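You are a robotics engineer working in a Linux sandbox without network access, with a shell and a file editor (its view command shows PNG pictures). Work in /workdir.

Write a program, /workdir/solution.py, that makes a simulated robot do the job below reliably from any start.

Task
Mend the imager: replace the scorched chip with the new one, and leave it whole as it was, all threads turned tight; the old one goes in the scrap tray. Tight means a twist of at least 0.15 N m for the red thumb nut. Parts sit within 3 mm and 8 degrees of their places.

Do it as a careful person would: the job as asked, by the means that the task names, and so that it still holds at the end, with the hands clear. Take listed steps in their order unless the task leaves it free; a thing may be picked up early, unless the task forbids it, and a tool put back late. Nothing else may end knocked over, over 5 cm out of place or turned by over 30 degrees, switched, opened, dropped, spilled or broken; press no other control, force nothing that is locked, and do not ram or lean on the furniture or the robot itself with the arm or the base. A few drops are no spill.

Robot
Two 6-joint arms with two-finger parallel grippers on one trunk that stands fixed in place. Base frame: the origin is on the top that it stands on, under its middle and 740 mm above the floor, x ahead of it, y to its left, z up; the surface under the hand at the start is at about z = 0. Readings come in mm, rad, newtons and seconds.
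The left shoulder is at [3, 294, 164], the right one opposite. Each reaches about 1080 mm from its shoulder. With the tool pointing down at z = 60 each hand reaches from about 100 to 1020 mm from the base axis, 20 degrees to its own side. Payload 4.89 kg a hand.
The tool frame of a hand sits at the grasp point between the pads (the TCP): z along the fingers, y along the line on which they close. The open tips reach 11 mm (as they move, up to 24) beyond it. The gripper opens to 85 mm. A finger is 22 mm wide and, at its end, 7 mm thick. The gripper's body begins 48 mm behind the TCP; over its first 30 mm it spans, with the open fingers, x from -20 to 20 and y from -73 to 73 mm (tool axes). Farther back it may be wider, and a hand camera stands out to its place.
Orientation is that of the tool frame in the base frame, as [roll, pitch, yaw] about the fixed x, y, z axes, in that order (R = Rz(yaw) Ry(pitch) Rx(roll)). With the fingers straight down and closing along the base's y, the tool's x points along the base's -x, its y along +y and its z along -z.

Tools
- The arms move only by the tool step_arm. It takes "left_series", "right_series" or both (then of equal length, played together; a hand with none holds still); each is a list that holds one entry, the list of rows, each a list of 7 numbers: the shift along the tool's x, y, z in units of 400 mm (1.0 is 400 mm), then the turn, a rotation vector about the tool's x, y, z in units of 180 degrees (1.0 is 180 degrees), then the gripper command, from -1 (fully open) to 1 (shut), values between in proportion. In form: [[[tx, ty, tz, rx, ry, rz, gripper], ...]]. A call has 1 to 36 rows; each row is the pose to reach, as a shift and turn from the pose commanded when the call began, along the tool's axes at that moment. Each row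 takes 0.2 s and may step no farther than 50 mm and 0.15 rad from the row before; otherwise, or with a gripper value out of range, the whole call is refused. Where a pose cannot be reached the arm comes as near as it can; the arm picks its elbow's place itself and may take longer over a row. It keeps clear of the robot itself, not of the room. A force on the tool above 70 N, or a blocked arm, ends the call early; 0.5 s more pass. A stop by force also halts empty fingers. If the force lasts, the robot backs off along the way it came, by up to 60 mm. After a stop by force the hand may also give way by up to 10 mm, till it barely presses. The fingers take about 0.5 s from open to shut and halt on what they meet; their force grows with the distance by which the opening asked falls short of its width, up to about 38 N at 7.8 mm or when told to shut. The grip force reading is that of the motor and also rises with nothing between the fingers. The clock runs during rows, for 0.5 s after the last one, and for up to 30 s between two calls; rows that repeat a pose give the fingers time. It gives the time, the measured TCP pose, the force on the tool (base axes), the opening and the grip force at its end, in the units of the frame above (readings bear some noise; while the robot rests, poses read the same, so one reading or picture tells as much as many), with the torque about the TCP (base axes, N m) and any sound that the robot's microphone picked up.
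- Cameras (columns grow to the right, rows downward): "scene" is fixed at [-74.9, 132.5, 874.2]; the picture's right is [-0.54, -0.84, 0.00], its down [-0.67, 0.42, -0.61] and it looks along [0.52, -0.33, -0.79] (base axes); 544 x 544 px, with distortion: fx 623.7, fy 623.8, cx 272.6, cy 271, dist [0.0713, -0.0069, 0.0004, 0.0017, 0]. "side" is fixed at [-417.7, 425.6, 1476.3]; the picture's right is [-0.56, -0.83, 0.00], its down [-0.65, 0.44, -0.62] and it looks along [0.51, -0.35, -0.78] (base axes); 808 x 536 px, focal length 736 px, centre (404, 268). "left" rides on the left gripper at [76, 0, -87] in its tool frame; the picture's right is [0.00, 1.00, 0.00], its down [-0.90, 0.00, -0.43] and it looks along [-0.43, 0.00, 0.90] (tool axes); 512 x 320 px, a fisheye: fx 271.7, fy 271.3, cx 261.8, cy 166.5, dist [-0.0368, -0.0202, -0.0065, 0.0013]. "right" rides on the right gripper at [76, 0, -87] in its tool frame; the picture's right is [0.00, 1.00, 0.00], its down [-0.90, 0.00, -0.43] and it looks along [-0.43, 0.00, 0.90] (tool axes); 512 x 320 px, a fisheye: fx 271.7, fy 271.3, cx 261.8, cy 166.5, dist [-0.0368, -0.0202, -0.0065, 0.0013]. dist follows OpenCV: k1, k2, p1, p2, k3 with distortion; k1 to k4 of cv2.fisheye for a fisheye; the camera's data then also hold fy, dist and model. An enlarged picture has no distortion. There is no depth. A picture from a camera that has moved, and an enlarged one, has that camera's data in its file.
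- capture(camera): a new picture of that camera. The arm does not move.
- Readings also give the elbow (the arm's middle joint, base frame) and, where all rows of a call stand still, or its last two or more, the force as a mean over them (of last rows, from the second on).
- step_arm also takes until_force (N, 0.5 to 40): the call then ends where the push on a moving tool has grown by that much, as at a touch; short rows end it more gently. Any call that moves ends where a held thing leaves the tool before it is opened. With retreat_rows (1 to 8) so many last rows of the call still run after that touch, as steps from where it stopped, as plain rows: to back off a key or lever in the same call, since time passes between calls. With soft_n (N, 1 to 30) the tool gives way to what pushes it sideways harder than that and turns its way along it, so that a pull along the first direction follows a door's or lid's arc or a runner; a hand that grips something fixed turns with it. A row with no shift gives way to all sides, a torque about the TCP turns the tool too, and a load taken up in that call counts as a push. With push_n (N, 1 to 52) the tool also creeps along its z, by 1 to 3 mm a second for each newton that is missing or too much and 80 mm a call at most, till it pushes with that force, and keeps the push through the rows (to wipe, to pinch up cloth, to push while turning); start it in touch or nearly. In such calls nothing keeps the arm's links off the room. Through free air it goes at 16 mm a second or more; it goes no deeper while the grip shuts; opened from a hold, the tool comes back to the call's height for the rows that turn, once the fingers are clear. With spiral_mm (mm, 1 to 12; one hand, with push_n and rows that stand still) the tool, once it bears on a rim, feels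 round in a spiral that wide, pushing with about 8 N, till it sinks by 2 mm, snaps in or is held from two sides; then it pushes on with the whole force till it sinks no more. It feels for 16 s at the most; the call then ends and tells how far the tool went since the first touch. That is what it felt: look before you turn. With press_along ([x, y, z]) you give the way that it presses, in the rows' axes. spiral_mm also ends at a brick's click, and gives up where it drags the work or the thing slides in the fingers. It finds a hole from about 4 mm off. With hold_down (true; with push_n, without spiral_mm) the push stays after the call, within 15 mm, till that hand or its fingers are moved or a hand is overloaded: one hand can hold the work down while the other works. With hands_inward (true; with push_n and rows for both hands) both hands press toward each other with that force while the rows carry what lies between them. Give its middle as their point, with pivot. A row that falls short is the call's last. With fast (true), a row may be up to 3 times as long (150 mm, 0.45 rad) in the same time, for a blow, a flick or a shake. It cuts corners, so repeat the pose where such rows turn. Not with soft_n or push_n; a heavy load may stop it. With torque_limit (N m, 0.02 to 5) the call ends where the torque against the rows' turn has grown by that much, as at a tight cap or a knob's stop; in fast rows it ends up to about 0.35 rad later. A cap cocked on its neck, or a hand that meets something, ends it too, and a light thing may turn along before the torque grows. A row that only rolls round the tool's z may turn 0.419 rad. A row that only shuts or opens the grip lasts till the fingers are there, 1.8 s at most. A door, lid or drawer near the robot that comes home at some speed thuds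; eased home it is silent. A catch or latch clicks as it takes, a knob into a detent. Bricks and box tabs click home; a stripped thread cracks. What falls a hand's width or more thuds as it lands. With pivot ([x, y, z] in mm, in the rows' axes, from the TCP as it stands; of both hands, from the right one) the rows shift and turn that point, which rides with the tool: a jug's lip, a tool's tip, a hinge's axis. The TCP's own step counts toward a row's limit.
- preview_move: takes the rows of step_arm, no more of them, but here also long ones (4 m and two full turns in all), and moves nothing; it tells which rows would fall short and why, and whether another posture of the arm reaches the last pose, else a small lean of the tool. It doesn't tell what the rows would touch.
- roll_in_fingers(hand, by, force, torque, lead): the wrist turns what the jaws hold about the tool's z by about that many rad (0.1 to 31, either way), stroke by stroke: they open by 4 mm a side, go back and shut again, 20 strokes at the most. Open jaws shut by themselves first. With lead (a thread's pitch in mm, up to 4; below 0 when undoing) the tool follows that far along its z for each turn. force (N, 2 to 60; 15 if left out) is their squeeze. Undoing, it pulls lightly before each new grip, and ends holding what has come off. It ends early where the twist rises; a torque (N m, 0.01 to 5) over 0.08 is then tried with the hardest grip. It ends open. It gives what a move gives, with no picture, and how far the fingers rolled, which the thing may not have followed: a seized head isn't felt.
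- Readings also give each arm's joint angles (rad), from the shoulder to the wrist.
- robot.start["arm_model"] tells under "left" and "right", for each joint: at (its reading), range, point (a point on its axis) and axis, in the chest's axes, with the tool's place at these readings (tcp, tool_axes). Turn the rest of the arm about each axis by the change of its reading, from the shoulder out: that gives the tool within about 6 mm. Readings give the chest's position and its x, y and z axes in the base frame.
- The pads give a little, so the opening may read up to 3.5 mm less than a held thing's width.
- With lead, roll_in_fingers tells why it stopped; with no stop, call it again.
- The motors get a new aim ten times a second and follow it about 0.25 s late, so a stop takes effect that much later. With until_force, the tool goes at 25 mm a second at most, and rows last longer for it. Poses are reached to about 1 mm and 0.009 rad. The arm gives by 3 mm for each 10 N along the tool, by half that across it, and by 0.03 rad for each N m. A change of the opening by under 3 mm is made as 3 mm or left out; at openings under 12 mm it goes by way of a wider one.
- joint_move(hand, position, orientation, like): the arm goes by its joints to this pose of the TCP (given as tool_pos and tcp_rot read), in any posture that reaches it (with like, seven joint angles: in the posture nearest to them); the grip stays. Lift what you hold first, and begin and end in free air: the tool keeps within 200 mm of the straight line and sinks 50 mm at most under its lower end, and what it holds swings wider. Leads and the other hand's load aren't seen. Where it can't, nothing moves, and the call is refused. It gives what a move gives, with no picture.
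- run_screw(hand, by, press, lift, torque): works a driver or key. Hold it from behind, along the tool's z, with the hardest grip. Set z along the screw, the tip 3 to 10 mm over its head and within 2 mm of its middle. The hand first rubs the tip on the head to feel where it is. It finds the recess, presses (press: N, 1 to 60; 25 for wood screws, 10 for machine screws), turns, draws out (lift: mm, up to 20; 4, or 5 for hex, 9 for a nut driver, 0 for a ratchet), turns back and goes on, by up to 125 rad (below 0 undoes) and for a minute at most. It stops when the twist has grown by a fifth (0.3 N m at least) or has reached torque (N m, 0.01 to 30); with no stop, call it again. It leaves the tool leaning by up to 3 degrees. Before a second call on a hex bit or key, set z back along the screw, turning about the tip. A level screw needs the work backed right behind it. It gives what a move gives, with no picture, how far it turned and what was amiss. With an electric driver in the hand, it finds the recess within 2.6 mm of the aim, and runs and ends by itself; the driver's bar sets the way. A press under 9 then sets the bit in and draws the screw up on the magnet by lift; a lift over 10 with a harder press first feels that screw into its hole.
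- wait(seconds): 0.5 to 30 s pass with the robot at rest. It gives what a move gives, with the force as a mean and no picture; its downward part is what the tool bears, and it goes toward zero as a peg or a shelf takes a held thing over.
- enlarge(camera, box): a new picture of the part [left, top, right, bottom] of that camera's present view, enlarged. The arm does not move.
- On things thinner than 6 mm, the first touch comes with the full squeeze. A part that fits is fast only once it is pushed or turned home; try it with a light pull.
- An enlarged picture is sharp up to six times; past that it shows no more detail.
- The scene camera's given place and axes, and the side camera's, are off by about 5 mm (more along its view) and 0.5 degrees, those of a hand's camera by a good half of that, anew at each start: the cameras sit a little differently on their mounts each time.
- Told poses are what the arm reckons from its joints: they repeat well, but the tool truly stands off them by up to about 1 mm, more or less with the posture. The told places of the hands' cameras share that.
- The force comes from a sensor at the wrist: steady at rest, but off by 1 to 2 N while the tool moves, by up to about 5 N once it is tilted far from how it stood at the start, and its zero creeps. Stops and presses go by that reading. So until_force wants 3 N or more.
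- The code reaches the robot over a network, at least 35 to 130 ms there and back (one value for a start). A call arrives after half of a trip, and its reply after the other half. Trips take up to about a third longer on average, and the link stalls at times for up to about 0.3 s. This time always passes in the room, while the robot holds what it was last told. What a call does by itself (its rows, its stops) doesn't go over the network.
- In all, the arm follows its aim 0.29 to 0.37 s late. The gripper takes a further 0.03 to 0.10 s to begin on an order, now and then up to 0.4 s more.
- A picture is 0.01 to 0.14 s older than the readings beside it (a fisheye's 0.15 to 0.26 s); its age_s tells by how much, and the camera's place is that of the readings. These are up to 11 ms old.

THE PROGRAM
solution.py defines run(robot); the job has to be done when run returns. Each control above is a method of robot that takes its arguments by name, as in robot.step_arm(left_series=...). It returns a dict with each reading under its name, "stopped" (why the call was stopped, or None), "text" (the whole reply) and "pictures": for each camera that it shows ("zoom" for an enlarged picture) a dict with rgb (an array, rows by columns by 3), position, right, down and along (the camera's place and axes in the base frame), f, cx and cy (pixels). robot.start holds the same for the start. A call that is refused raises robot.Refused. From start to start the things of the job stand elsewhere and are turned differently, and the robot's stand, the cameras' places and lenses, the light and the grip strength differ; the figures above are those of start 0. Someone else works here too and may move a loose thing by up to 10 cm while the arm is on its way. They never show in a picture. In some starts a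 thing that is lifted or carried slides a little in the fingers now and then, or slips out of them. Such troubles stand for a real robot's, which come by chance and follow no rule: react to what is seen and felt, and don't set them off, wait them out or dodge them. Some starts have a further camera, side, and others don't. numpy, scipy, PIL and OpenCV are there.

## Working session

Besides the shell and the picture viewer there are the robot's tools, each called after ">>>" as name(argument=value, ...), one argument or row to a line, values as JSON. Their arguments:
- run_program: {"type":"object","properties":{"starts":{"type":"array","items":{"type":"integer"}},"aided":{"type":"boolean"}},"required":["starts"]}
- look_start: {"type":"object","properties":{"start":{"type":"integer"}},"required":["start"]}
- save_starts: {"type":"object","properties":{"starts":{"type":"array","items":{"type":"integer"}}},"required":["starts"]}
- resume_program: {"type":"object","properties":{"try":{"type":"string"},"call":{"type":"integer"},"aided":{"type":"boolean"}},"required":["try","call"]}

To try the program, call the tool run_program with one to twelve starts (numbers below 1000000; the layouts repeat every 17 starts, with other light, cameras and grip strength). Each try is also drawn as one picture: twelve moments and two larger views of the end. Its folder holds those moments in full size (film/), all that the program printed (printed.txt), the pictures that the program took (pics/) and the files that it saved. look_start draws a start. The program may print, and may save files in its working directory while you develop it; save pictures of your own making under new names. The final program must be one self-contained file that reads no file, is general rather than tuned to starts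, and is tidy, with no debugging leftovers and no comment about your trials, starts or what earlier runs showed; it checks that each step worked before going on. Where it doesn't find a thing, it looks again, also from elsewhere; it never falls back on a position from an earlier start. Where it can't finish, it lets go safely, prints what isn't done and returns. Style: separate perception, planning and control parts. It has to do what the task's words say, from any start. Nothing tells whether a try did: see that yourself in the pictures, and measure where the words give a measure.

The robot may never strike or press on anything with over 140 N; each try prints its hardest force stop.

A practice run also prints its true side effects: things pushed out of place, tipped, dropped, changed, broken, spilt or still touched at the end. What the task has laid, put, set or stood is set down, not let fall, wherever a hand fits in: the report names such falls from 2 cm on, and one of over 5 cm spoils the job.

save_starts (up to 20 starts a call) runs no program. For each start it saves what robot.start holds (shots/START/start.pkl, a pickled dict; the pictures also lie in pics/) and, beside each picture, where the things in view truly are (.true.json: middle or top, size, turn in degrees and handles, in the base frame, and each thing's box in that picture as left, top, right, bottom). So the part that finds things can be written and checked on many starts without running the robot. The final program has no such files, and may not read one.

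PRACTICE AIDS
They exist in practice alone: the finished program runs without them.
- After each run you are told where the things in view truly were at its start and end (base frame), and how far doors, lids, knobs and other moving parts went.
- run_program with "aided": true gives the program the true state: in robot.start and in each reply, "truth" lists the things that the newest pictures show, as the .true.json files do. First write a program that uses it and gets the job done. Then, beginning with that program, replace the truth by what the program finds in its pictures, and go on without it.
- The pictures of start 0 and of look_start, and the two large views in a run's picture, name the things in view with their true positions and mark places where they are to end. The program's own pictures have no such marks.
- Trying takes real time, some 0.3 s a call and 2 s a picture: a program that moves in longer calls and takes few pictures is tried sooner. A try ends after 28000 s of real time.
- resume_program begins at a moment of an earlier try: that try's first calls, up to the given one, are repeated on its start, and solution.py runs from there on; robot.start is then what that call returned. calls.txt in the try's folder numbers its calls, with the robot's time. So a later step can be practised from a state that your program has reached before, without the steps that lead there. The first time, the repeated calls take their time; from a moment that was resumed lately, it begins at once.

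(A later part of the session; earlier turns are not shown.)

```bash
cd /workdir && cat src/00_head.py src/10_geometry.py src/20_things.py
```

```text
"""Mend the imager: swap its scorched chip for the new one and put it together again.

The right hand does the work and looks with its own camera. Each part is found in pictures,
carried, and looked at again where it was put; a step that did not work is done anew.
"""

import itertools
from contextlib import contextmanager, suppress
from dataclasses import dataclass, field
from functools import cache, cached_property

import cv2
import numpy as np
from numpy.linalg import inv, norm
from scipy import ndimage
from scipy.spatial.transform import Rotation


class Mishap(Exception):
    """A step went wrong in a way that another attempt may put right."""


class Cramped(Mishap):
    """The arm was in its own way."""


class Failure(Exception):
    """The job cannot be carried on."""


# --------------------------------------------------------------------------------------
# Geometry: poses are 4 x 4 matrices, lengths are mm, angles are rad
# --------------------------------------------------------------------------------------

UP = np.array([0.0, 0.0, 1.0])


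def unit(vector):
    return np.asarray(vector, float) / norm(vector)


def pose(place=(0, 0, 0), turn=(0, 0, 0)):
    """A pose from a place and either a rotation vector or a rotation matrix."""
    matrix = np.eye(4)
    turn = np.asarray(turn, float)
    matrix[:3, :3] = turn if turn.ndim == 2 else cv2.Rodrigues(turn)[0]
    matrix[:3, 3] = place
    return matrix


def level(x, y, z, yaw):
    return pose((x, y, z), (0, 0, yaw))


def raised(matrix, by):
    return pose(by * UP) @ matrix


def apply(matrix, points):
    return np.asarray(points, float) @ matrix[:3, :3].T + matrix[:3, 3]


def yaw_of(matrix):
    return np.arctan2(matrix[1, 0], matrix[0, 0])


def turn_of(matrix):
    return Rotation.from_matrix(matrix[:3, :3]).as_rotvec()


def angle_between(first, second):
    return np.arccos(np.clip(np.dot(first, second), -1, 1))


def difference(first, second):
    """How far two poses are apart, and by what angle."""
    step = inv(first) @ second
    return norm(step[:3, 3]), norm(turn_of(step))


def moved(matrix, frame, by):
    """A pose shifted along and turned about the axes of another frame."""
    return frame @ pose(by[:3], by[3:]) @ inv(frame) @ matrix


def directions(count):
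    """Unit vectors that are spread evenly over all directions."""
    height = np.linspace(1, -1, count)
    angle, radius = np.pi * (3 - np.sqrt(5)) * np.arange(count), np.sqrt(1 - height ** 2)
    return np.column_stack([radius * np.cos(angle), radius * np.sin(angle), height])


class Shape:
    """A rigid body made of boxes and upright drums, with the edges that a camera can see.

    A box is (x, y, length, width, bottom, top) and a drum is (x, y, radius, bottom, top).
    Rings (x, y, z, radius) and frames (x, y, z, length, width) are outlines on level faces.
    Blocks are boxes that take up room but have no edges of their own.
    """

    SPACING = 1.5
    SIDES = directions(90)

    def __init__(self, boxes=(), drums=(), rings=(), frames=(), blocks=()):
        self.boxes = [(np.array([x - l / 2, y - w / 2, z0]), np.array([x + l / 2, y + w / 2, z1]))
                      for x, y, l, w, z0, z1 in [*boxes, *blocks]]
        self.drums = list(drums)
        self.pieces = [np.array(list(itertools.product(*zip(low, high)))) for low, high in self.boxes]
        rims = [np.vstack([self._ring(x, y, z, r) for z in (z0, z1)]) for x, y, r, z0, z1 in drums]
        self.pieces += [rim[:, :3] for rim in rims]
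        self.corners = np.vstack(self.pieces)
        self.centre = (self.corners.min(0) + self.corners.max(0)) / 2
        self.radius = norm(self.corners - self.centre, axis=1).max()
        lines = rims + [self._ring(*ring) for ring in rings]
        for x, y, z, l, w in [*frames, *((x, y, z, l, w) for x, y, l, w, z0, z1 in boxes for z in (z0, z1))]:
            corners = [(x + i * l / 2, y + j * w / 2, z) for i, j in ((1, 1), (-1, 1), (-1, -1), (1, -1))]
            lines += [self._line(corners[k - 1], corners[k]) for k in range(4)]
        lines += [self._line((x + i * l / 2, y + j * w / 2, z0), (x + i * l / 2, y + j * w / 2, z1))
                  for x, y, l, w, z0, z1 in boxes if z1 - z0 > 4 for i in (1, -1) for j in (1, -1)]
        self.lines = np.vstack(lines)
        self.outline = self.lines[::1 + len(self.lines) // 100, :3]

    def _line(self, start, end):
        start, end = np.array(start, float), np.array(end, float)
        count = max(1, round(norm(end - start) / self.SPACING))
        share = (np.arange(count)[:, None] + 0.5) / count
        return np.hstack([start + share * (end - start), np.tile(unit(end - start), (count, 1))])

    def _ring(self, x, y, z, radius):
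        angle = np.linspace(0, 2 * np.pi, max(20, round(2 * np.pi * radius / self.SPACING)), endpoint=False)
        cos, sin, flat = np.cos(angle), np.sin(angle), np.zeros_like(angle)
        return np.column_stack([x + radius * cos, y + radius * sin, flat + z, -sin, cos, flat])

    def hides(self, points, eye, margin=-0.15):
        """Which points this shape, grown by the margin, hides from the eye (all in its own frame)."""
        ray = eye - points
        ray[np.abs(ray) < 1e-9] = 1e-9
        hidden = np.zeros(len(points), bool)
        for low, high in self.boxes:
            first, second = (low - margin - points) / ray, (high + margin - points) / ray
            enter, leave = np.minimum(first, second).max(1), np.maximum(first, second).min(1)
            hidden |= np.maximum(enter, 0) < np.minimum(leave, 1)
        for x, y, radius, bottom, top in self.drums:
            offset = points[:, :2] - (x, y)
            square = (ray[:, :2] ** 2).sum(1)
            middle = -(offset * ray[:, :2]).sum(1) / square
            half = np.sqrt(np.maximum(middle ** 2 - ((offset ** 2).sum(1) - (radius + margin) ** 2) / square, 0))
            first, second = (bottom - margin - points[:, 2]) / ray[:, 2], (top + margin - points[:, 2]) / ray[:, 2]
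            enter = np.maximum(middle - half, np.minimum(first, second))
            leave = np.minimum(middle + half, np.maximum(first, second))
            hidden |= np.maximum(enter, 0) < np.minimum(leave, 1)
        return hidden

    def contains(self, points):
        return self.hides(points, points + 1e-3, margin=-1)

    def edges_seen_from(self, eye):
        """Rows of a point on a visible edge and that edge's direction."""
        lines = [self.lines]
        for x, y, radius, bottom, top in self.drums:
            away = np.hypot(eye[0] - x, eye[1] - y)
            if away > 2 * radius:
                for side in (1, -1):
                    angle = np.arctan2(eye[1] - y, eye[0] - x) + side * np.arccos(radius / away)
                    limb = (x + radius * np.cos(angle), y + radius * np.sin(angle))
                    lines.append(self._line((*limb, bottom), (*limb, top)))
        lines = np.vstack(lines)
        return lines[~self.hides(lines[:, :3], eye)]

    @cached_property
    def sketches(self):
        """A few points of the visible edges, measured from the centre, as seen from each side."""
        seen = [self.edges_seen_from(self.centre + 300 * side) for side in self.SIDES]
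        sketches = np.array([lines[np.linspace(0, len(lines) - 1, 72).astype(int)] for lines in seen])
        sketches[..., :3] -= self.centre
        return sketches

    def resting(self, turn):
        """Its pose when it lies turned like that on the level z = 0, with its centre over the origin."""
        turned = pose(turn=turn)
        return pose((*-apply(turned, self.centre)[:2], -apply(turned, self.corners)[:, 2].min()), turn)

    def tipped(self, turn):
        """Its pose when it stands upright on the level z = 0 and is then tipped about a lower edge."""
        pivot = self.corners[apply(pose(turn=turn), self.corners)[:, 2].argmin()]
        return pose(pivot, turn) @ pose(-pivot)

    def turned_over(self, where):
        return where @ pose(self.centre, (np.pi, 0, 0)) @ pose(-self.centre)


def pieces_of(things):
    """The corners of the convex pieces of some (shape, pose) pairs, the lowest piece first."""
    return sorted((apply(where, piece) for shape, where in things for piece in shape.pieces),
                  key=lambda corners: corners[:, 2].max())


# --------------------------------------------------------------------------------------
# The things of the job, and the hand
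# --------------------------------------------------------------------------------------

STUD_X = 37.0
STUD_TOP = 94.5
NUT_ON_STUD = 5.0  # how far above its seat a nut rests before its thread has caught
PITCH = 0.8
TRAY_FLOOR = 4.0
LOOSE_HEIGHT = 32.0  # no loose thing that someone may have moved stands taller
FULL_GAP = 85.0
CAMERA = (76, 0, -87)  # about where the hand camera is in the tool frame


@dataclass(frozen=True)
class Grip:
    """A way to hold a part: the point between the pads, and how far the fingertips reach past it."""

    pinch: tuple
    depth: float
    width: float
    turn: float
    seats: bool = True  # whether it holds the part steadily enough to fit it
    play: float = 16  # how much wider than the part the fingers open
    roll: float = 0  # a right angle for a hold by the top and bottom faces

    @property
    def opening(self):
        return self.width + self.play

    def fits(self, gap):
        """Whether fingers that have shut to this opening hold the part, and nothing else with it."""
        return -4 < gap - self.width < 2


SHUT = Grip((0, 0, 0), 0, 0, 0, play=0)


@dataclass(eq=False)
class Thing:
    """Something to be found or moved. Its pose is where it was last seen or put, if that is known."""

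    name: str
    shape: Shape
    tone: tuple  # bounds of its redness, blueness and brightness, set against the table's
    skin: list  # points that show this tone from most sides
    grips: list = ()
    seat: np.ndarray = None  # its place in the imager
    lies: list = ()  # the turns in which it can lie other than upright
    round: bool = False
    reversible: bool = False  # it is the same upside down
    pose: np.ndarray = None
    rests: list = field(init=False)

    def __post_init__(self):
        self.skin = np.array(self.skin, float)
        self.rests = [self.shape.resting(turn) for turn in [(0, 0, 0), *self.lies]]

    @property
    def centre(self):
        return apply(self.pose, self.shape.centre)

    def apart(self, first, second):
        """How far its centre is in one pose from where it is in another."""
        return norm(apply(first, self.shape.centre) - apply(second, self.shape.centre))

    def alike(self, where, reference):
        """Of the poses that look the same as the given one, that which is turned most like the reference."""
        if self.round:
            back = where[:3, :3].T @ reference[:3, :3]
            return where @ level(0, 0, 0, np.arctan2(back[1, 0] - back[0, 1], back[0, 0] + back[1, 1]))
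        if self.reversible and where[2, 2] < 0:
            where = self.shape.turned_over(where)
        return min((where, where @ level(0, 0, 0, np.pi)), key=lambda same: difference(same, reference)[1])


def mirrored(x, y, *rest):
    return [(i * x, j * y, *rest) for i in (1, -1) for j in (1, -1)]


def at_studs(*rest):
    return [(STUD_X, 0, *rest), (-STUD_X, 0, *rest)]


def lattice(xs, ys, zs):
    return list(itertools.product(xs, ys, zs))


def grips(pinch, depth, width, turns=(0, np.pi), seats=True, roll=0):
    return [Grip(pinch, depth, width, turn, seats, play, roll) for play in (16, 7) for turn in turns]


def end_grips(x, z, depth, width):
    return [grip for side in (1, -1) for grip in grips((side * x, 0, z), depth, width, seats=False)]


def face_grips(y, thickness):
    return [grip for side in (1, -1)
            for grip in grips((0, side * y, thickness / 2), 4, thickness, seats=False, roll=np.pi / 2)]


def slab(width):
    return Shape(boxes=[(0, 0, 90, width, 0, 8)],
                 rings=[ring for z in (0, 8) for ring in (*at_studs(z, 3.25), (0, 0, z, 8))])


def chip(name, tone):
    return Thing(name, Shape(boxes=[(0, 0, 41.4, 31.4, 0, 9.7)], frames=[(0, 0, 9.8, 22, 13), (0, 0, 0, 24, 16)]),
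                 tone, lattice((-16.5, 16.5), (-9, 0, 9), (7,)) + lattice((-5, 5), (-12, 12), (7,)),
                 grips((0, 0, 6), 3, 32) + grips((0, 0, 6), 3, 42, (np.pi / 2, -np.pi / 2), seats=False)
                 + face_grips(11, 10),
                 pose(52 * UP), [(np.pi / 2, 0, 0), (-np.pi / 2, 0, 0), (0, np.pi / 2, 0), (np.pi, 0, 0)])


def nut(side):
    return Thing("thumb nut", Shape(drums=[(0, 0, 11.25, 22, 32), (0, 0, 5.1, 3, 22), (0, 0, 7.45, 0, 3)],
                                    rings=[(0, 0, 0, 2.67), (0, 0, 32, 2.67)]),
                 RED, lattice((-5, 5), (-5, 5), (27,)) + lattice((0,), (0,), (2, 7, 12, 17)),
                 grips((0, 0, 27), 6, 22, np.arange(12) * np.pi / 6), pose((side * STUD_X, 0, 85)),
                 [(0, 1.4, 0), (np.pi, 0, 0)], round=True)


RED = ((0.76, -0.45, -3), (4, 0.3, 1.5))
BASE_PLATE, BODY, LENS = (0, 0, 170, 100, 0, 6.5), (0, 0, 108, 70, 8, 49), (0, -60, 38, 50, 10, 50)
CHAMFERED = [(0, 0, 167, 97, 6.5, 8), (0, 0, 102, 64, 49, 52)]
CONNECTORS = [(0, 23.5, 56, 8, 2, 13), (0, -23.5, 56, 8, 2, 13)]


class Kit:
    """All things of the job."""

    def __init__(self):
        self.whole = Thing(
            "imager", Shape(boxes=[BASE_PLATE, BODY, (0, 0, 112, 56, 70, 72), (0, 0, 92, 34, 80, 85)],
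                            drums=at_studs(11.25, 107, 117)),
            RED, [(side * STUD_X + x, y, 113) for side in (1, -1) for x in (-4, 4) for y in (-4, 4)])
        self.housing = Thing(
            "housing", Shape(boxes=[BASE_PLATE, BODY, *mirrored(23.4, 14.85, 2.2, 9, 52, 55.3),
                                    *mirrored(19.9, 18.35, 9, 2.2, 52, 55.3)],
                             drums=at_studs(4.5, 52, 59.3) + at_studs(2.45, 59.3, STUD_TOP),
                             rings=mirrored(76.4, 40.4, 8.5, 3), blocks=[*CHAMFERED, LENS],
                             frames=[(0, 0, 8, 167, 97), (0, 0, 52, 102, 64), (0, 0, 52, 24, 16)]), (), [])
        self.tray = Thing(
            "scrap tray", Shape(frames=[(0, 0, 0, 130, 100), (0, 0, 25, 130, 100), (0, 0, 25, 123, 93),
                                        (0, 0, TRAY_FLOOR, 123, 93)],
                                blocks=[(0, 0, 130, 100, 0, TRAY_FLOOR)]
                                + [(side * 63, 0, 3, 99, 0, 25) for side in (1, -1)]
                                + [(0, side * 48, 129, 3, 0, 25) for side in (1, -1)]),
            ((0.36, -3, -1.4), (0.9, -0.33, 1)), lattice((-52, -20, 20, 52), (-37, 37), (12,)))
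        self.old_chip = chip("scorched chip", ((0.42, -0.42, -2), (0.8, -0.05, -0.08)))
        self.new_chip = chip("new chip", ((0.2, -0.36, -0.36), (0.58, 0.09, 2)))
        self.frame = Thing("contact frame", slab(36), ((0.38, -0.72, -1.1), (0.77, -0.22, 1)),
                           lattice((-28, -16, 16, 28), (-11, 11), (4,)),
                           grips((0, 0, 5), 3.5, 36) + end_grips(34, 5, 3.5, 36) + face_grips(13, 8),
                           pose(62 * UP), [(np.pi / 2, 0, 0), (0, np.pi / 2, 0)])
        self.board = Thing(
            "driver board", Shape(boxes=[(0, 0, 112, 56, 0, 2), *CONNECTORS, *mirrored(44, 21, 11, 9, 2, 3.4)],
                                  rings=[*at_studs(2, 3.25), (0, 0, 2, 8)],
                                  frames=[(0, side * 23.5, 13, 50, 3) for side in (1, -1)]),
            ((-0.7, -0.9, -2), (0.19, -0.17, 0.4)), lattice((-48, -28, -16, 16, 28, 48), (-8, 8), (1,)),
            grips((0, 0, 7), 4.8, 55) + face_grips(23.5, 13), pose(70 * UP), [(np.pi, 0, 0)])
        self.plate = Thing("backing plate", slab(28), ((-0.36, 0.21, -2), (0.36, 0.9, 0.6)),
                           lattice((-28, -16, 16, 28), (-8, 8), (4,)),
                           grips((0, 0, 5), 3, 28) + end_grips(44, 5, 1.7, 28) + face_grips(9, 8),
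                           pose(72 * UP), [(np.pi / 2, 0, 0), (0, np.pi / 2, 0)], reversible=True)
        self.cooler = Thing(
            "cooler", Shape(boxes=[(0, 0, 92, 34, 0, 5), *((k * 4.55, 0, 1.5, 34, 5, 20) for k in range(-4, 5))],
                            rings=at_studs(0, 3.25) + at_studs(5, 3.25)),
            ((0.21, -0.18, -0.9), (0.54, 0.14, 2)), lattice((-42, -28, 28, 42), (-10, 10), (3,)),
            grips((0, 0, 12), 6.7, 34) + face_grips(9, 20), pose(80 * UP), [(np.pi, 0, 0), (np.pi / 2, 0, 0)])
        self.nuts = [nut(1), nut(-1)]
        self.stack = [self.frame, self.board, self.plate, self.cooler]
        self.padded = [self.new_chip, self.frame]
        self.built_in = [self.old_chip, *self.stack, *self.nuts]
        self.all = [self.housing, self.tray, self.new_chip, *self.built_in]

    def assemble(self, imager):
        """Take the imager to stand whole at a pose."""
        self.housing.pose = imager
        for part in self.built_in:
            part.pose = self.seat_of(part)

    def seat_of(self, part):
        return self.housing.pose @ part.seat

    def placed(self, but=None):
        """The (shape, pose) pairs of the things whose places are known."""
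        return [(thing.shape, thing.pose) for thing in self.all if thing is not but and thing.pose is not None]


def tip_reach(gap):
    """How far the fingertips stand beyond the TCP at an opening."""
    return np.sqrt(57.1 ** 2 - (gap / 2 - 5) ** 2) - 32.2


def fingers(gap):
    """The boxes of the fingers, their links and the palm at an opening, in the tool frame."""
    tip = tip_reach(gap)
    return [(0, 0, 44, 130, -80, -42)] + [box for side in (1, -1) for box in (
        (0, side * (gap / 2 + 4), 22, 8, tip - 38, tip),
        (0, side * (gap / 2 + 10), 24, 8, tip - 38, tip - 12),
        (0, side * (gap / 2 + 16), 38, 30, tip - 70, tip - 36))]


@cache
def hand_points(gap):
    """Points on the outline of the whole hand, with its camera and wrist, in the tool frame."""
    body = Shape(boxes=[(0, 0, 40, 146, -80, -48), (80, 0, 44, 40, -125, -78), (-45, 0, 24, 50, -125, -80)],
                 drums=[(0, 0, 42, -140, -80), (0, 0, 42, -200, -170), (0, 0, 65, -300, -230)])
    return np.vstack([Shape(boxes=fingers(gap)).lines[::2, :3], body.lines[::7, :3]])
```

```bash
cd /workdir && cat src/60_arm.py src/70_skills.py
```

```text
# --------------------------------------------------------------------------------------
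# Control: the arm
# --------------------------------------------------------------------------------------

MOST_ROWS = 36


class Arm:
    """Drives one arm by poses in the base frame, and keeps its latest readings."""

    def __init__(self, robot, side):
        self.robot, self.side = robot, side
        self.wrist = Wrist(robot.start["arm_model"][side])
        self._read(robot.start)
        self.aim = self.tool
        self.opening = FULL_GAP

    def _read(self, reply):
        self.tool = pose(reply[f"{self.side}_tool_pos"],
                         Rotation.from_euler("xyz", reply[f"{self.side}_tcp_rot"]).as_matrix())
        self.gap = reply[f"{self.side}_finger_gap"]
        self.force = reply.get(f"{self.side}_mean force", reply[f"{self.side}_wrist_force"])
        self.twist = -np.dot(reply[f"{self.side}_torque"], self.tool[:3, 2])

    def _series(self, path):
        """The rows for some poses. Their rotation vectors run on past half a turn instead of flipping over."""
        rows, last = [], np.zeros(3)
        for step in inv(self.aim) @ path:
            turn = turn_of(step)
            last = turn - 2 * np.pi * unit(turn) if norm(turn - last) > np.pi else turn
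            rows.append([*map(float, (*step[:3, 3] / 400, *last / np.pi, 1 - 2 * self.opening / FULL_GAP))])
        return {f"{self.side}_series": [rows]}

    def reaches(self, path):
        rows = path[::-1][::1 + (len(path) - 1) // MOST_ROWS][::-1]
        return "every row is in reach" in self.robot.preview_move(**self._series(rows))["text"]

    def play(self, path, **options):
        """Go through some poses. Gives the reason if it ends early."""
        for first in range(0, len(path), MOST_ROWS):
            rows = path[first:first + MOST_ROWS]
            reply = self.robot.step_arm(**self._series(rows), **options)
            self._read(reply)
            short = "out of reach" in reply["text"]
            self.aim = self.tool if reply["stopped"] or short or "push_n" in options else rows[-1]
            if short:
                raise Cramped("the arm could not reach a pose")
            if "left the tool" in (reply["stopped"] or ""):
                raise Mishap("the part slipped out of the fingers")
            if reply["stopped"]:
                return reply["stopped"]
        return None

    def fly(self, path):
        """Go through free air and come to rest; the pose read there corrects the one taken as commanded."""
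        stopped = self.play(path + path[-1:] * 2)
        if stopped:
            raise Mishap(f"the arm was stopped on its way: {stopped}")
        self.aim = self.wrist.between(self.aim, self.tool, 0.5)

    def move(self, tool):
        self.fly(self.wrist.route(self.aim, tool))

    def rise_to(self, height):
        self.move(raised(self.aim, max(0, height - self.aim[2, 3])))

    def feel(self, tool, force, stride=5):
        """Go slowly to a pose. Gives whether it was reached without meeting such a force."""
        return not self.play(self.wrist.route(self.aim, tool, stride) + [tool] * 2, until_force=force)

    def make_room(self):
        away = (90, 0, 0) if self.wrist.behind(self.aim) else 35 * self.wrist.outward(self.aim[:3, 3])
        self.feel(pose(away + 15 * UP) @ self.aim, 12)

    def grip(self, opening):
        self.opening = opening
        self.play([self.aim] * 2)

    def stroke(self, by, advance, **options):
        """Roll about the tool's axis while advancing along it. Gives the reason if it ends early."""
        shares = np.linspace(0, 1, 2 + int(abs(by) / 0.4))[1:]
        return self.play([self.aim @ level(0, 0, share * advance, share * by) for share in shares], **options)

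    def pull(self, by):
        """Rise a little. Gives by how many newtons the hand is held back there."""
        self.play([self.aim] * 3)
        before = self.force[2]
        self.play([raised(self.aim, by)] * 4)
        return before - self.force[2]

    def slide(self, shift):
        """Press down lightly while going sideways."""
        shares = np.linspace(0, 1, 2 + int(norm(shift) / 4))
        self.play([self.aim] * 3 + [pose(share * shift) @ self.aim for share in shares], push_n=7)

    def wiggle_in(self):
        """Press lightly, and feel round till the held part sinks. Gives whether it sank or was caught."""
        return bool(self.play([self.aim] * 3, push_n=8, spiral_mm=3))

    def twist_after(self, by):
        """Roll on a little and pause. Gives the twist, in N m, that then holds the hand back."""
        self.play([self.aim @ level(0, 0, PITCH * by / (2 * np.pi), by)] * 3)
        return self.twist

    def fold_away(self):
        """Raise the hand, draw it in till the upper arm stands upright, and only then swing it aside."""
        self.rise_to(400)
        base = np.append(self.wrist.base, 0)
        across = self.wrist.across(self.aim[:3, 3])
        ahead = np.cross(across, UP)
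        self.move(pose(min(0, 390 - ahead @ (self.aim[:3, 3] - base)) * ahead) @ self.aim)
        self.move(moved(self.aim, pose(base), (0, 0, 0, 0, 0, max(0, -0.33 - np.arctan2(ahead[1], ahead[0])))))


# --------------------------------------------------------------------------------------
# Control: looking for things
# --------------------------------------------------------------------------------------

WIDE, CLOSE, HELD = [100, 0, 420, 320], [150, 40, 370, 260], [140, 60, 400, 320]
SURVEY_HEIGHT = 340
SURVEYS = [[(450, -350, 2.7), (280, -230, 2.7), (220, -40, 1.5), (300, -200, -1.2)],
           [(420, -130, 0.0), (480, -420, -0.5), (330, -500, 1.5), (260, -150, 0.3)]]
SURE, FAIR, DOUBTFUL = 0.7, 0.56, 0.4


class Scout:
    """Takes the hand camera where it is needed, and keeps the things' poses up to date."""

    def __init__(self, arm, kit, ground, planner):
        self.arm, self.kit, self.ground, self.planner = arm, kit, ground, planner
        self.mount = np.eye(4)

    def look(self, box):
        picture = self.arm.robot.enlarge(camera=self.arm.side, box=box)["pictures"]["zoom"]
        return View(picture, self.arm.tool, self.arm.gap, self.mount)

    def look_from(self, tool, box):
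        route = self.planner.route(self.arm.aim, tool, [self.arm.opening, FULL_GAP])
        self.arm.opening = FULL_GAP
        self.arm.fly(route)
        return self.look(box)

    def circle(self, point, distance, box, count):
        """Views of a point from several sides, each taken only when it is asked for."""
        first = np.clip(self.arm.wrist.angle(self.arm.aim), -2.6, 2.6)
        for k in range(count):
            angle = (first - np.copysign(2 * np.pi / count * k, first) + np.pi) % (2 * np.pi) - np.pi
            tool = self.planner.viewpoint(point, angle, distance)
            if tool is not None:
                yield self.look_from(tool, box)

    def survey(self, spots):
        """Views of the whole table from above everything on it."""
        return [self.look_from(self.arm.wrist.tool((x, y, SURVEY_HEIGHT), angle), WIDE) for x, y, angle in spots]

    def look_past(self, place):
        """Look back from above a tall thing that stands near a place, to see how far it leans away from there."""
        toward = (self.ground.nearest_wall(place) - place) * (1, 1, 0)
        if 1 < norm(toward) < 150:
            facing = level(*(place + toward + 45 * unit(toward))[:2], SURVEY_HEIGHT, np.arctan2(toward[1], toward[0]))
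            angle = self.arm.wrist.angle(facing @ pose(turn=(np.pi, 0, 0)))
            tool = self.arm.wrist.tool(facing[:3, 3], np.clip(angle, -2.7, 2.7))
            if self.planner.can_visit([tool], [FULL_GAP]):
                self.ground.learn([self.look_from(tool, WIDE)], self.kit.placed())

    def find_imager(self, views):
        """Whether the imager was found. Views from round it also tell how the camera sits on its mount."""
        kit, coarse = self.kit, [(self.kit.whole.shape, np.eye(4))]
        for seen in search(views, kit.whole, [], self.ground.low)[:5]:
            imager = level(*seen.pose[:2, 3], 0, yaw_of(seen.pose))
            mount, imager = calibrate(views, coarse, imager, np.eye(4), (12, 12, 9, 9, 6, 6, 4, 3))
            if agreement(views, kit.whole.shape, imager) > FAIR:
                break
        else:
            return False
        kit.assemble(imager)
        close = list(self.circle(apply(imager, 75 * UP), 105, CLOSE, 4))
        views += close
        plain = [kit.board, *kit.nuts]
        fine = [(kit.housing.shape, np.eye(4))] + [(part.shape, part.seat) for part in plain]
        mount, imager = calibrate(views, coarse, imager, mount, (18, 12, 9, 6))
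        imager = lens_forward(views, kit.whole.shape, imager)
        self.mount, imager = calibrate(views, fine, imager, mount, (9, 6, 4, 3, 2, 2))
        kit.assemble(imager)
        return all(agreement(close, part.shape, part.pose, kit.placed(part)) > 0.5 for part in plain)

    def take_stock(self):
        """Find the imager, the tray and the new chip, and map the table."""
        self.arm.rise_to(SURVEY_HEIGHT)
        views = []
        for spots in SURVEYS:
            views += self.survey(spots)
            if self.find_imager(views):
                break
        else:
            raise Failure("the imager was not found")
        for seen in search(views, self.kit.tray, self.kit.placed(self.kit.tray), self.ground.low)[:1]:
            self.kit.tray.pose = seen.pose
        self.ground.learn(views, self.kit.placed())
        self.look_past(self.kit.housing.centre)
        self.locate(self.kit.tray, views)
        self.locate(self.kit.new_chip, views)

    def guesses(self, thing, expected, views):
        """Poses worth a close look: where the thing should be, then what ever wider looks suggest."""
        def best_in(pictures):
            places = []
            for seen in search(pictures, thing, self.kit.placed(thing), self.ground.low):
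                if len(places) < 3 and all(thing.apart(seen.pose, place) > 30 for place in places):
                    places.append(seen.pose)
            return places

        if expected is not None:
            yield expected
            yield from best_in(list(self.circle(apply(expected, thing.shape.centre), 150, WIDE, 3)))
        yield from best_in(views) if views else ()
        for spots in SURVEYS:
            yield from best_in(self.survey(spots))

    def examine(self, thing, guess):
        """The best sighting of a thing at or near a guess, from as many sides as it takes to be sure of it."""
        others, centre = self.kit.placed(thing), apply(guess, thing.shape.centre)
        region = self.ground.low & (distance_from(centre) < 70)
        views, seen = [], Sighting(guess, 0)
        for view in self.circle(centre, 100 if thing.grips else 140, CLOSE, 3):
            views.append(view)
            seen = find_lying(views, thing, guess, others)
            shift, turn = difference(guess @ pose(thing.shape.centre), seen.pose @ pose(thing.shape.centre))
            if seen.merit > SURE and shift < 0.9 * len(views) and turn < 0.06 * len(views) and guess[2, 2] > 0.999:
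                break
            if len(views) > 1:
                seen = max([seen, *search(views, thing, others, region)[:1]], key=lambda sighting: sighting.merit)
                if seen.merit > SURE:
                    break
        if seen.merit > DOUBTFUL:
            seen = settled(views, thing, seen, others)
            self.ground.learn(views, [*others, (thing.shape, seen.pose)])
        return seen

    def locate(self, thing, views=()):
        """Bring a thing's pose up to date. Only a sighting in views that were aimed right at it counts."""
        expected, best = thing.pose, Sighting(None, DOUBTFUL)
        for guess in self.guesses(thing, expected, views):
            seen = self.examine(thing, guess)
            if seen.merit > DOUBTFUL and thing.apart(seen.pose, guess) > 20:
                guess, seen = seen.pose, self.examine(thing, seen.pose)
            if seen.merit > best.merit and thing.apart(seen.pose, guess) <= 20:
                best = seen
            if best.merit > FAIR:
                break
        if best.pose is None:
            raise Failure(f"the {thing.name} was not found")
        reference = np.eye(4) if expected is None else expected
        thing.pose = thing.alike(best.pose, reference)
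        if thing in self.kit.padded and np.any(np.array(difference(thing.pose, reference)) > (3, 0.1)):
            close = list(self.circle(thing.centre, 100, CLOSE, 3))
            thing.pose = pads_on_top(close, thing.shape, thing.pose, self.kit.placed(thing))

    def gauge(self, thing):
        """Measure a thing that has been located more exactly, from all sides."""
        views = list(self.circle(thing.centre, 100, CLOSE, 3))
        thing.pose = refine(views, thing, thing.pose, ANY_WAY, self.kit.placed(thing)).pose

    def sees_held(self, hold):
        """Whether the part is made out between the fingers. If so, the hold is brought up to date.

        A part that is held by its faces is edge on to the camera, so the opening has to tell.
        """
        if hold.grip.roll:
            return hold.grip.fits(self.arm.gap)
        tool = self.arm.tool
        seen = find_in_hand(self.look(HELD), hold.part, tool @ hold.pose, hold.grip.pinch, self.kit.placed(hold.part))
        if seen.merit > DOUBTFUL:
            hold.pose = inv(tool) @ hold.part.alike(seen.pose, tool @ hold.pose)
        return seen.merit > DOUBTFUL


# --------------------------------------------------------------------------------------
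# Control: handling the parts
# --------------------------------------------------------------------------------------

SWEEP = 2.6
ADVANCE = PITCH * SWEEP / np.pi
SNUG, TIGHT = 0.12, 0.22  # N m


class Hand:
    """Takes, puts and turns parts."""

    def __init__(self, arm, kit, ground, planner, scout):
        self.arm, self.kit, self.ground, self.planner, self.scout = arm, kit, ground, planner, scout
        self.hold = None

    def travel(self, tool, opening):
        """Go to a pose above all that is in the way, and slowly where the hand comes near things."""
        gaps = [self.hold.grip.width] if self.hold else [self.arm.opening, opening]
        shortfall = self.planner.shortfalls([tool], gaps, self.hold)[0]
        route = self.planner.route(self.arm.aim, raised(tool, shortfall), gaps, self.hold)
        self.arm.opening = opening
        self.arm.fly(route)
        if shortfall > 1 and not self.arm.feel(tool, 12):
            self.arm.move(route[-1])
            raise Mishap("the hand met something on its way down")

    def reach_round(self, tool, grip):
        """Bring the open fingers to both sides of a part."""
        self.travel(backed_off(tool, 40), grip.opening)
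        if not self.arm.feel(tool, 12) and difference(self.arm.tool, tool)[0] > 2:
            self.arm.move(backed_off(tool, 40))
            raise Mishap("the fingers met something on their way down")

    def close_on(self, grip):
        self.arm.grip(0)
        if not grip.fits(self.arm.gap):
            self.let_go(grip)
            raise Mishap("the fingers did not close on the part")

    def let_go(self, grip):
        self.hold = None
        self.arm.grip(min(FULL_GAP, max(grip.opening, self.arm.gap + 8)))
        self.arm.move(backed_off(self.arm.aim, 40))

    def lift(self):
        """Raise the held part straight up till it is clear of the studs and all else."""
        rise = max(12, self.planner.shortfalls([self.arm.aim], [self.hold.grip.width], self.hold)[0])
        if not self.arm.feel(raised(self.arm.aim, rise), 40):
            self.hold.part.pose = self.arm.tool @ self.hold.pose
            self.let_go(self.hold.grip)
            raise Mishap("the part is stuck")

    def pick(self, hold):
        self.reach_round(hold.tool_for(hold.part.pose), hold.grip)
        self.close_on(hold.grip)
        if not self.scout.sees_held(hold):
            self.let_go(hold.grip)
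            raise Mishap("the part is not between the fingers as it should be")
        self.hold = hold
        self.lift()

    def drag(self, part, start, end):
        """Set the shut fingers on a part, and pull it along."""
        shift = (end - start)[:3, 3] * (1, 1, 0)
        self.travel(raised(start, 35), 0)
        if not self.arm.feel(raised(start, -9), 5):
            self.arm.slide(shift)
            part.pose = pose(shift) @ part.pose
        self.arm.move(raised(self.arm.aim, 40))

    def put(self, target):
        """Carry the held part to a target, look how it lies in the fingers by now, and lower it.

        After a mishap, feel alone has to do for setting it on the table, where it can be taken anew.
        """
        hold, by_feel = self.hold, self.hold.mishaps and not target.in_imager
        bottom = apply(target.pose, hold.part.shape.corners)[:, 2].min()
        hover = (STUD_TOP if target.in_imager else LOOSE_HEIGHT) + 12 - bottom
        self.travel(raised(hold.tool_for(target.pose), hover), 0)
        if not self.scout.sees_held(hold) and not by_feel:
            raise Mishap("the part does not lie in the fingers as it should")
        heights = self.planner.heights(hold.part)
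        if not np.isfinite(self.planner.cost_of_putting(hold, target, heights)):
            raise Mishap("the part has slid in the fingers")
        above, tool = raised(hold.tool_for(target.pose), hover - 6), self.planner.release_pose(hold, target, heights)
        self.arm.move(above)
        if target.in_imager:
            self.fit(above, tool)
        else:
            self.arm.feel(raised(tool, -0.4), 12, stride=3)
            if self.arm.tool[2, 3] > tool[2, 3] + 3 and not by_feel:
                self.ground.bar(target.pose[:3, 3], 20)
                raise Mishap("something is in the way where the part was to go")
        hold.part.pose = target.pose
        self.let_go(hold.grip)

    def fit(self, above, tool):
        """Lower the held part over the studs or between the guides, feeling for its way where it catches."""
        if self.arm.feel(raised(tool, 0.5), 6, stride=3):
            return
        for _ in range(4):
            caught = self.arm.wiggle_in()
            if self.arm.tool[2, 3] < tool[2, 3] + (3 if caught else 1.5):
                return
        self.arm.feel(raised(self.arm.aim, above[2, 3] - self.arm.aim[2, 3]), 40)
        raise Mishap(f"the {self.hold.part.name} did not go down into its place")

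    def recover(self):
        """Find out after a mishap whether the part is still held; if not, it is sought below the hand.

        Anything else that the fingers are shut on, such as a nut on its stud, is let go.
        """
        if self.hold:
            self.hold.mishaps += 1
            self.arm.grip(0)
            if self.arm.gap < self.hold.grip.width - 4:
                part, self.hold.part.pose = self.hold.part, self.arm.tool @ self.hold.pose
                drop = -overlap(heights_of(self.kit.placed(part)), apply(part.pose, part.shape.outline))
                part.pose = raised(part.pose, -max(drop, 0))
                self.hold = None
                self.arm.move(backed_off(self.arm.aim, 50))
        elif self.arm.opening == 0 and self.arm.gap > 3:
            self.let_go(SHUT)

    def over_nut(self, nut, angle):
        """Bring the open fingers round a nut on its stud."""
        grip = nut.grips[0]
        height = nut.pose[2, 3] + grip.pinch[2] - grip.depth + tip_reach(grip.width)
        tool = self.arm.wrist.tool((*self.kit.seat_of(nut)[:2, 3], height), angle)
        self.reach_round(tool, grip)
        return tool, grip

    def wind_back(self, grip, tool):
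        self.arm.grip(grip.opening)
        self.arm.stroke(self.arm.wrist.angle(tool) - self.arm.wrist.angle(self.arm.aim), 0)
        self.arm.move(tool)

    def unscrew(self, nut):
        """Turn a nut off its stud, and lift it."""
        tool, grip = self.over_nut(nut, SWEEP)
        below = tool[2, 3] - nut.pose[2, 3]
        for _ in range(14):
            self.close_on(grip)
            self.arm.stroke(-2 * SWEEP, -ADVANCE)
            tool = raised(tool, ADVANCE)
            nut.pose = raised(self.kit.seat_of(nut), tool[2, 3] - below - nut.seat[2, 3])
            if nut.pose[2, 3] > nut.seat[2, 3] + NUT_ON_STUD - 1.5:
                if self.arm.pull(2.5) < 2.5:
                    self.hold = Hold(nut, grip, pose(below * UP, (np.pi, 0, 0)))
                    self.lift()
                    return
                self.arm.play([raised(self.arm.aim, -2.5)])
            self.wind_back(grip, tool)
        self.let_go(grip)
        raise Mishap("the nut does not come off")

    def screw_down(self, nut, by):
        """Turn a nut so far down its stud, unless it comes to bear before that."""
        tool, grip = self.over_nut(nut, -SWEEP)
        strokes = int(np.ceil(by / ADVANCE))
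        for stroke in range(strokes):
            if stroke:
                self.wind_back(grip, raised(tool, -stroke * by / strokes))
            self.close_on(grip)
            bears = self.arm.stroke(2 * np.pi * by / strokes / PITCH, by / strokes, torque_limit=SNUG)
            nut.pose = raised(nut.pose, -by / strokes)
            if bears:
                break
        self.let_go(grip)

    def tighten(self, nut):
        """Turn a nut with the hardest grip till it takes more than the twist asked for, and then a little more.

        Single readings jitter, so the three highest count. In the end the fingers slip round the nut's head.
        """
        _, grip = self.over_nut(nut, -SWEEP)
        idle, twists = self.arm.twist, [0, 0, 0]
        self.close_on(grip)
        while len(twists) < 34 and np.mean(twists[-3:]) < TIGHT:
            twists = sorted([*twists, self.arm.twist_after(0.13) - idle])
        self.arm.stroke(1.0, 0)
        self.let_go(grip)
        nut.pose = self.kit.seat_of(nut)
        if np.mean(twists[-3:]) < TIGHT:
            raise Mishap("the nut turns without coming tight")
```

```bash
cd /workdir && cat src/50_planning.py
```

```text
# --------------------------------------------------------------------------------------
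# Planning: routes, viewpoints, grasps and places to put things
# --------------------------------------------------------------------------------------


class Wrist:
    """Relates tool poses to the angle of the arm's last joint, so that routes never run into its stop."""

    LIMIT = 2.85

    def __init__(self, model):
        points, axes = np.array(model["point"]), np.array(model["axis"])
        self.base = points[0, :2]
        self.length = points[5, 2] - model["tcp"][2]
        self.offset = np.dot(points[6] - points[0], axes[1])

    def _spoke(self, place, pointing):
        """From the axis of the arm's base to the wrist, as a complex number."""
        return complex(*((place - self.length * pointing)[:2] - self.base))

    def across(self, place, pointing=-UP):
        """The direction of the elbow's axis."""
        spoke = self._spoke(place, pointing)
        heading = np.angle(spoke) - np.arcsin(np.clip(self.offset / abs(spoke), -1, 1))
        return np.array([-np.sin(heading), np.cos(heading), 0])

    def outward(self, place):
        return unit((*(place[:2] - self.base), 0))

    def room(self, tool):
        """How far the wrist is from the arm's base. With too little room the arm is in its own way."""
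        return abs(self._spoke(tool[:3, 3], tool[:3, 2]))

    def behind(self, tool):
        """Whether the hand has swung past the trunk, so that the trunk is in its way back."""
        return any(x < 20 and y > -260 for x, y, _ in apply(tool, [(0, 0, 0), -self.length * UP]))

    def angle(self, tool):
        across = self.across(tool[:3, 3], tool[:3, 2])
        return np.arctan2(across @ tool[:3, 0], across @ tool[:3, 1])

    def tool(self, place, angle, pointing=-UP):
        across = self.across(np.asarray(place, float), pointing)
        closing = unit(across - pointing * (across @ pointing))
        return pose(place, np.column_stack([np.cross(closing, pointing), closing, pointing])) @ level(0, 0, 0, angle)

    def between(self, start, end, share):
        """A pose on the way from one to another: round the arm's base, with the wrist turning evenly."""
        first, last = (self._spoke(tool[:3, 3], tool[:3, 2]) for tool in (start, end))
        spoke = first * (last / first) ** share
        mixed = (1 - share) * start + share * end
        pointing = unit(mixed[:3, 2])
        place = (*(self.base + (spoke.real, spoke.imag) + self.length * pointing[:2]), mixed[2, 3])
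        return self.tool(place, (1 - share) * self.angle(start) + share * self.angle(end), pointing)

    def route(self, start, end, stride=35, turn=0.14):
        """Even steps from one pose to another, none longer than stride or turning by more than turn."""
        count = 1
        while True:
            path = [self.between(start, end, (k + 1) / count) for k in range(count)]
            excess = np.max(np.array(list(map(difference, [start] + path, path))) / (stride, turn))
            if excess <= 1:
                return path
            count = max(count + 1, int(count * excess))


@dataclass
class Hold:
    """How a part sits in the hand: its pose is in the tool frame."""

    part: Thing
    grip: Grip
    pose: np.ndarray
    mishaps: int = 0

    @property
    def seats(self):
        """Whether it is still worth trying to fit the part as it is held."""
        return self.grip.seats and self.mishaps < 3

    def tool_for(self, where):
        return where @ inv(self.pose)

    def tilt(self, ups):
        """How far the hand leans when the part has such directions of its own upward."""
        return angle_between(ups, -self.pose[2, :3])


@dataclass
class Target:
    """A pose that a part may be brought to, and how much less welcome it is than the best."""

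    pose: np.ndarray
    cost: float = 0.0
    in_imager: bool = False


def backed_off(tool, by):
    return tool @ pose(-by * UP)


def hold_of(part, grip, lean, rise):
    """The hold that results when the hand leans about its closing line, with its lowest corner kept as deep."""
    turn = (pose(turn=(np.pi + grip.roll, 0, 0)) @ level(0, 0, 0, -grip.turn) @ pose(turn=(0, lean, 0)))[:3, :3]
    down = -UP if part.pose[2, 2] > 0.85 else -part.pose[2, :3]
    slope = np.arctan2(down @ turn[:, 0], down @ turn[:, 2])
    sine, depth = abs(np.sin(slope)), grip.depth - rise
    aside = min(11 - depth * sine, 20 * abs(slope))
    ahead = (depth - (11 - aside) * sine) / max(np.cos(slope), 0.3) - tip_reach(grip.width)
    return Hold(part, grip, inv(pose(grip.pinch + turn @ (-np.sign(slope) * aside, 0, ahead), turn)))


class Planner:
    """Chooses poses and routes for the hand from what is known of the things and the ground."""

    MOST_TILT = 1.12

    def __init__(self, arm, kit, ground):
        self.arm, self.wrist, self.kit, self.ground = arm, arm.wrist, kit, ground

    def heights(self, but=None):
        return self.ground.heights(self.kit.placed(but))

    def shortfalls(self, tools, gaps, hold=None):
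        """How far the hand and its load would have to rise at each pose to pass well clear of everything."""
        points = np.vstack([hand_points(gap) for gap in gaps]
                           + ([apply(hold.pose, hold.part.shape.lines[::2, :3])] if hold else []))
        heights = np.maximum(widened(self.heights(hold and hold.part), 14), LOOSE_HEIGHT - 4) + 12
        return np.array([max(0, overlap(heights, apply(tool, points))) for tool in tools])

    def route(self, start, end, gaps, hold=None):
        """Straight up as far as need be, across above all that is in the way, and straight down."""
        across = [start] + self.wrist.route(start, end, stride=25)
        told = np.array([tool[2, 3] for tool in across])
        needed = told + ndimage.maximum_filter1d(self.shortfalls(across, gaps, hold), 3)
        flown = np.minimum(np.maximum.accumulate(needed), np.maximum.accumulate(needed[::-1])[::-1])
        corners = [start, *map(raised, across, flown - told), end]
        return [tool for before, after in zip(corners, corners[1:]) if max(difference(before, after)) > 1e-3
                for tool in self.wrist.route(before, after)] or [end]

    def can_visit(self, tools, gaps, hold=None):
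        """Whether the arm can get from where it is to the first of some poses, and straight on through the rest."""
        legs = [self.wrist.route(start, end, stride=15) for start, end in zip(tools, tools[1:])]
        return self.arm.reaches(sum(legs, self.route(self.arm.aim, tools[0], gaps, hold)))

    def viewpoint(self, point, angle, distance):
        """A pose that points at a point, with the wrist at about an angle; None if there is none to be reached.

        It leans where the arm's base is too near for pointing down, and is raised where things are in the way.
        """
        for lean in np.arange(0, 0.81, 0.1):
            pointing = -np.cos(lean) * UP - np.sin(lean) * self.wrist.outward(point)
            if self.wrist.room(self.wrist.tool(point - distance * pointing, 0, pointing)) > 275:
                break
        offsets = np.array([0, 0.4, -0.4, 0.8, -0.8])
        tools = [self.wrist.tool(point - distance * pointing, turn, pointing)
                 for turn in np.clip(angle + offsets, -2.7, 2.7)]
        rises = self.shortfalls(tools, [FULL_GAP])
        choices = (raised(tools[k], rises[k]) for k in np.argsort(rises + 60 * np.abs(offsets)))
        return next((tool for tool in choices if self.can_visit([tool], [FULL_GAP])), None)

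    def clash(self, tool, grip, heights):
        """How deep the hand would dip into things, open or shut; below zero if it is clear of them."""
        return max(overlap(heights, apply(tool, hand_points(gap))) for gap in (grip.width, grip.opening + 3))

    def awkwardness(self, tool, grip, heights):
        """The cost of having the hand at a pose: for leaning, for being cramped, and for touching things."""
        tilt, room, angle = angle_between(tool[:3, 2], -UP), self.wrist.room(tool), abs(self.wrist.angle(tool))
        if tilt > self.MOST_TILT or room < 195 or angle > self.wrist.LIMIT:
            return np.inf
        clash = self.clash(tool, grip, heights)
        touch = 3 * max(0, clash + 1) if clash < 8 else np.inf
        cramp = max(0, 270 - room) / 15 + 30 * self.wrist.behind(tool)
        return 3 * tilt + 0.1 * angle + cramp + touch + 12 / (1 + grip.play)

    def grasps(self, part, spoilt):
        """(cost, hold) pairs for taking a part where it lies.

        It is best not held end on to the camera, which then could not tell how it slides and swings.
        """
        heights, found = self.heights(part), []
        for grip, lean, rise in itertools.product(part.grips, np.arange(-31, 32) / 10, (0, 1.5, 3)):
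            hold = hold_of(part, grip, lean, rise)
            tool = hold.tool_for(part.pose)
            cost = self.awkwardness(tool, grip, heights)
            if np.isfinite(cost):
                cost += 2 * abs(lean) * (part.pose[2, 2] > 0.85) + rise + 4 * abs(tool[2, 1]) + 1.5 * (not grip.seats)
                sight = np.abs(unit(apply(tool, CAMERA) - part.centre) @ part.pose[:3, :3])
                cost += 3 * (sight[2] > 0.9) if part.round else 10 * (sight[0] > 0.9)
                cost += 3 * sum(np.all(np.array(difference(tool, tried)) < (4, 0.25)) for tried in spoilt)
                found.append((cost, hold))
        return found

    def release_pose(self, hold, target, heights):
        """Where the hand lets go: on the studs that is as low as the fingers get."""
        tool = hold.tool_for(target.pose)
        if target.in_imager:
            tool = raised(tool, np.clip(overlap(heights, apply(tool, hand_points(hold.grip.width))) + 0.7, 0, 11))
        return tool

    def cost_of_putting(self, hold, target, heights):
        most_tilt = 0.13 * hold.seats if target.in_imager else self.MOST_TILT
        if hold.tilt(target.pose[2, :3]) >= most_tilt:
            return np.inf
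        return target.cost + self.awkwardness(self.release_pose(hold, target, heights), hold.grip, heights)

    def choose_grasp(self, part, targets, spoilt):
        """The hold in which a part is best taken, so that it can be put at one of the targets; None if none fits."""
        ups, costs = np.array([target.pose[2, :3] for target in targets]), np.array([target.cost for target in targets])

        def promise(grasp):
            tilts = grasp[1].tilt(ups)
            return grasp[0] + np.where(tilts < self.MOST_TILT, costs + 3 * tilts, np.inf).min()

        heights = self.heights(part)
        plans = [(cost + min(self.cost_of_putting(hold, target, heights) for target in targets), hold)
                 for cost, hold in sorted(self.grasps(part, spoilt), key=promise)[:200]]
        for cost, hold in sorted(plans, key=lambda plan: plan[0])[:40]:
            tool = hold.tool_for(part.pose)
            if np.isfinite(cost) and self.can_visit([backed_off(tool, 40), tool, raised(tool, 90)], [FULL_GAP]):
                return hold
        return None

    def hemmed_in(self, hold, spoilt):
        """Whether a hold would touch other things or lie far on its side, or two have failed there already."""
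        tool = hold.tool_for(hold.part.pose)
        return (self.clash(tool, hold.grip, self.heights(hold.part)) > 0.5 or abs(tool[2, 1]) > 0.35 + hold.grip.roll
                or sum(difference(tool, tried)[0] < 20 for tried in spoilt) > 1)

    def ways_out(self, part):
        """Shifts along the table that give a part more room, the best first."""
        heights, outline = self.heights(part), apply(part.pose, part.shape.lines[:, :3])
        walls, taken = widened(heights, 2) - 2, heights > TRAY_FLOOR + 1
        room = np.minimum(distance_to(taken), 30) - distance_to(~taken)
        ways = []
        for angle in yaw_of(part.pose) + np.arange(16) * np.pi / 8:
            shifts = np.arange(0, 181, 4)[:, None] * (np.cos(angle), np.sin(angle), 0)
            outlines = outline + shifts[:, None]
            snags = np.maximum.accumulate((under(walls, outlines) > outline[:, 2]).sum(1))
            worth = (under(room, outlines).min(1) - 0.05 * norm(shifts, axis=1))[snags < snags[0] + 3]
            ways.append((worth.max() - worth[0], shifts[worth.argmax()]))
        return [shift for gain, shift in sorted(ways, key=lambda way: -way[0]) if gain > 3 and outline[:, 2].min() < 12]

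    def choose_drag(self, part, spoilt):
        """Untried poses between which the shut fingers can drag a part into the open by its top; else None."""
        heights, spots = self.heights(part), apply(part.pose, [part.shape.centre, *part.skin])
        starts = [self.wrist.tool(spot + (tip_reach(0) + 4) * UP, angle)
                  for spot in sorted(spots, key=lambda spot: norm(spot - part.centre))
                  for angle in sorted(np.arange(-2.4, 2.5, 0.3), key=abs)]
        for shift in self.ways_out(part):
            for start in starts:
                end = raised(pose(shift) @ start, min(0, tip_reach(0) + 9 - start[2, 3]))
                if all(self.clash(tool, SHUT, heights) < 0 for tool in np.linspace(start, end, 12)):
                    untried = all(difference(end, tried)[0] > 0.6 * norm(shift) for tried in spoilt)
                    if untried and self.can_visit([raised(start, 40), start, end, raised(end, 40)], [0]):
                        return start, end
                    break
        return None

    def choose_target(self, hold, targets):
        heights = self.heights(hold.part)
        costs = np.array([self.cost_of_putting(hold, target, heights) for target in targets])
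        for k in np.argsort(costs)[:20]:
            tool = hold.tool_for(targets[k].pose)
            if np.isfinite(costs[k]) and self.can_visit([tool, backed_off(tool, 40)], [hold.grip.width], hold):
                return targets[k]
        raise Mishap(f"the {hold.part.name} cannot be put down as it is held")

    def targets_in_imager(self, part):
        seat = raised(self.kit.seat_of(part), NUT_ON_STUD if part.round else 0)
        count = 12 if part.round else 2 if part is self.kit.new_chip else 1
        return [Target(seat @ level(0, 0, 0, 2 * np.pi * k / count), in_imager=True) for k in range(count)]

    def targets_in_tray(self, part):
        spots = [(apply(self.kit.tray.pose, (x, y, TRAY_FLOOR)), np.hypot(x, y) / 25)
                 for x in (0, -26, 26) for y in (0, -11, 11)]
        rest = part.rests[0] if part.pose[2, 2] > -0.5 else part.shape.turned_over(part.rests[0])
        return [Target(level(*spot, yaw_of(self.kit.tray.pose) + k * np.pi / 6) @ rest, cost)
                for spot, cost in spots if not under(self.ground.barred, spot) for k in range(12)]

    def stages(self, part, place, heights):
        """The (pose, cost) pairs in which a part may be put at a place on the table.

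        One that has fallen over may be let go so tipped that it falls upright. A nut may be laid on its
        side, and a part that is upside down may be moved as it is, where the hand has room to right it.
        """
        def righting(where, lean):
            holds = [hold_of(part, grip, side * lean, 3) for grip in part.grips for side in (1, -1)
                     if grip.turn in (0, np.pi) and grip.seats]
            return min(self.awkwardness(hold.tool_for(where), hold.grip, heights) for hold in holds)

        stages = [(place @ part.rests[0], 0)]
        if part.pose[2, 2] < 0.85 and part.round:
            cost = 16 + righting(place @ part.rests[1], 0.7)
            stages += [(place @ part.rests[1] @ level(0, 0, 0, k * np.pi / 6), cost) for k in range(12)]
        elif part.pose[2, 2] < 0.85:
            stages += [(place @ part.shape.tipped(side * np.array(turn)), 8)
                       for side in (1, -1) for turn in ((0.9, 0, 0), (0, 1.33, 0))]
        if part.pose[2, 2] < -0.5 and norm((part.centre - place[:3, 3])[:2]) > 60:
            where = place @ part.shape.turned_over(part.rests[0])
            stages.append((where, 40 + righting(where, 2.1)))
        return stages

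    def targets_on_table(self, part, cost=0.0):
        """Free places near the imager."""
        imager, heights = self.kit.housing.pose, self.heights(part)
        free = distance_to((heights > 0) | self.ground.barred) - part.shape.radius
        reach = distance_from(self.wrist.base)
        wants = [8 * (30 - free), 8 * (130 - distance_to(self.ground.tall)), 8 * (110 - MAP[..., 0]),
                 4 * (290 - reach), 4 * (reach - 620)]
        costs = (distance_from(imager[:3, 3]) + np.maximum(wants, 0).sum(0)) / 200
        costs[free < 10] = np.inf
        targets = []
        for _ in range(3):
            cell = np.unravel_index(costs.argmin(), MAP_SIZE)
            for turn in np.arange(-5, 7) * np.pi / 6:
                targets += [Target(where, cost + costs[cell] + detour + 0.2 * abs(turn) * (not part.round))
                            for where, detour in self.stages(part, level(*MAP[cell], yaw_of(imager) + turn), heights)]
            costs[distance_from(MAP[cell]) < 90] = np.inf
        return targets
```

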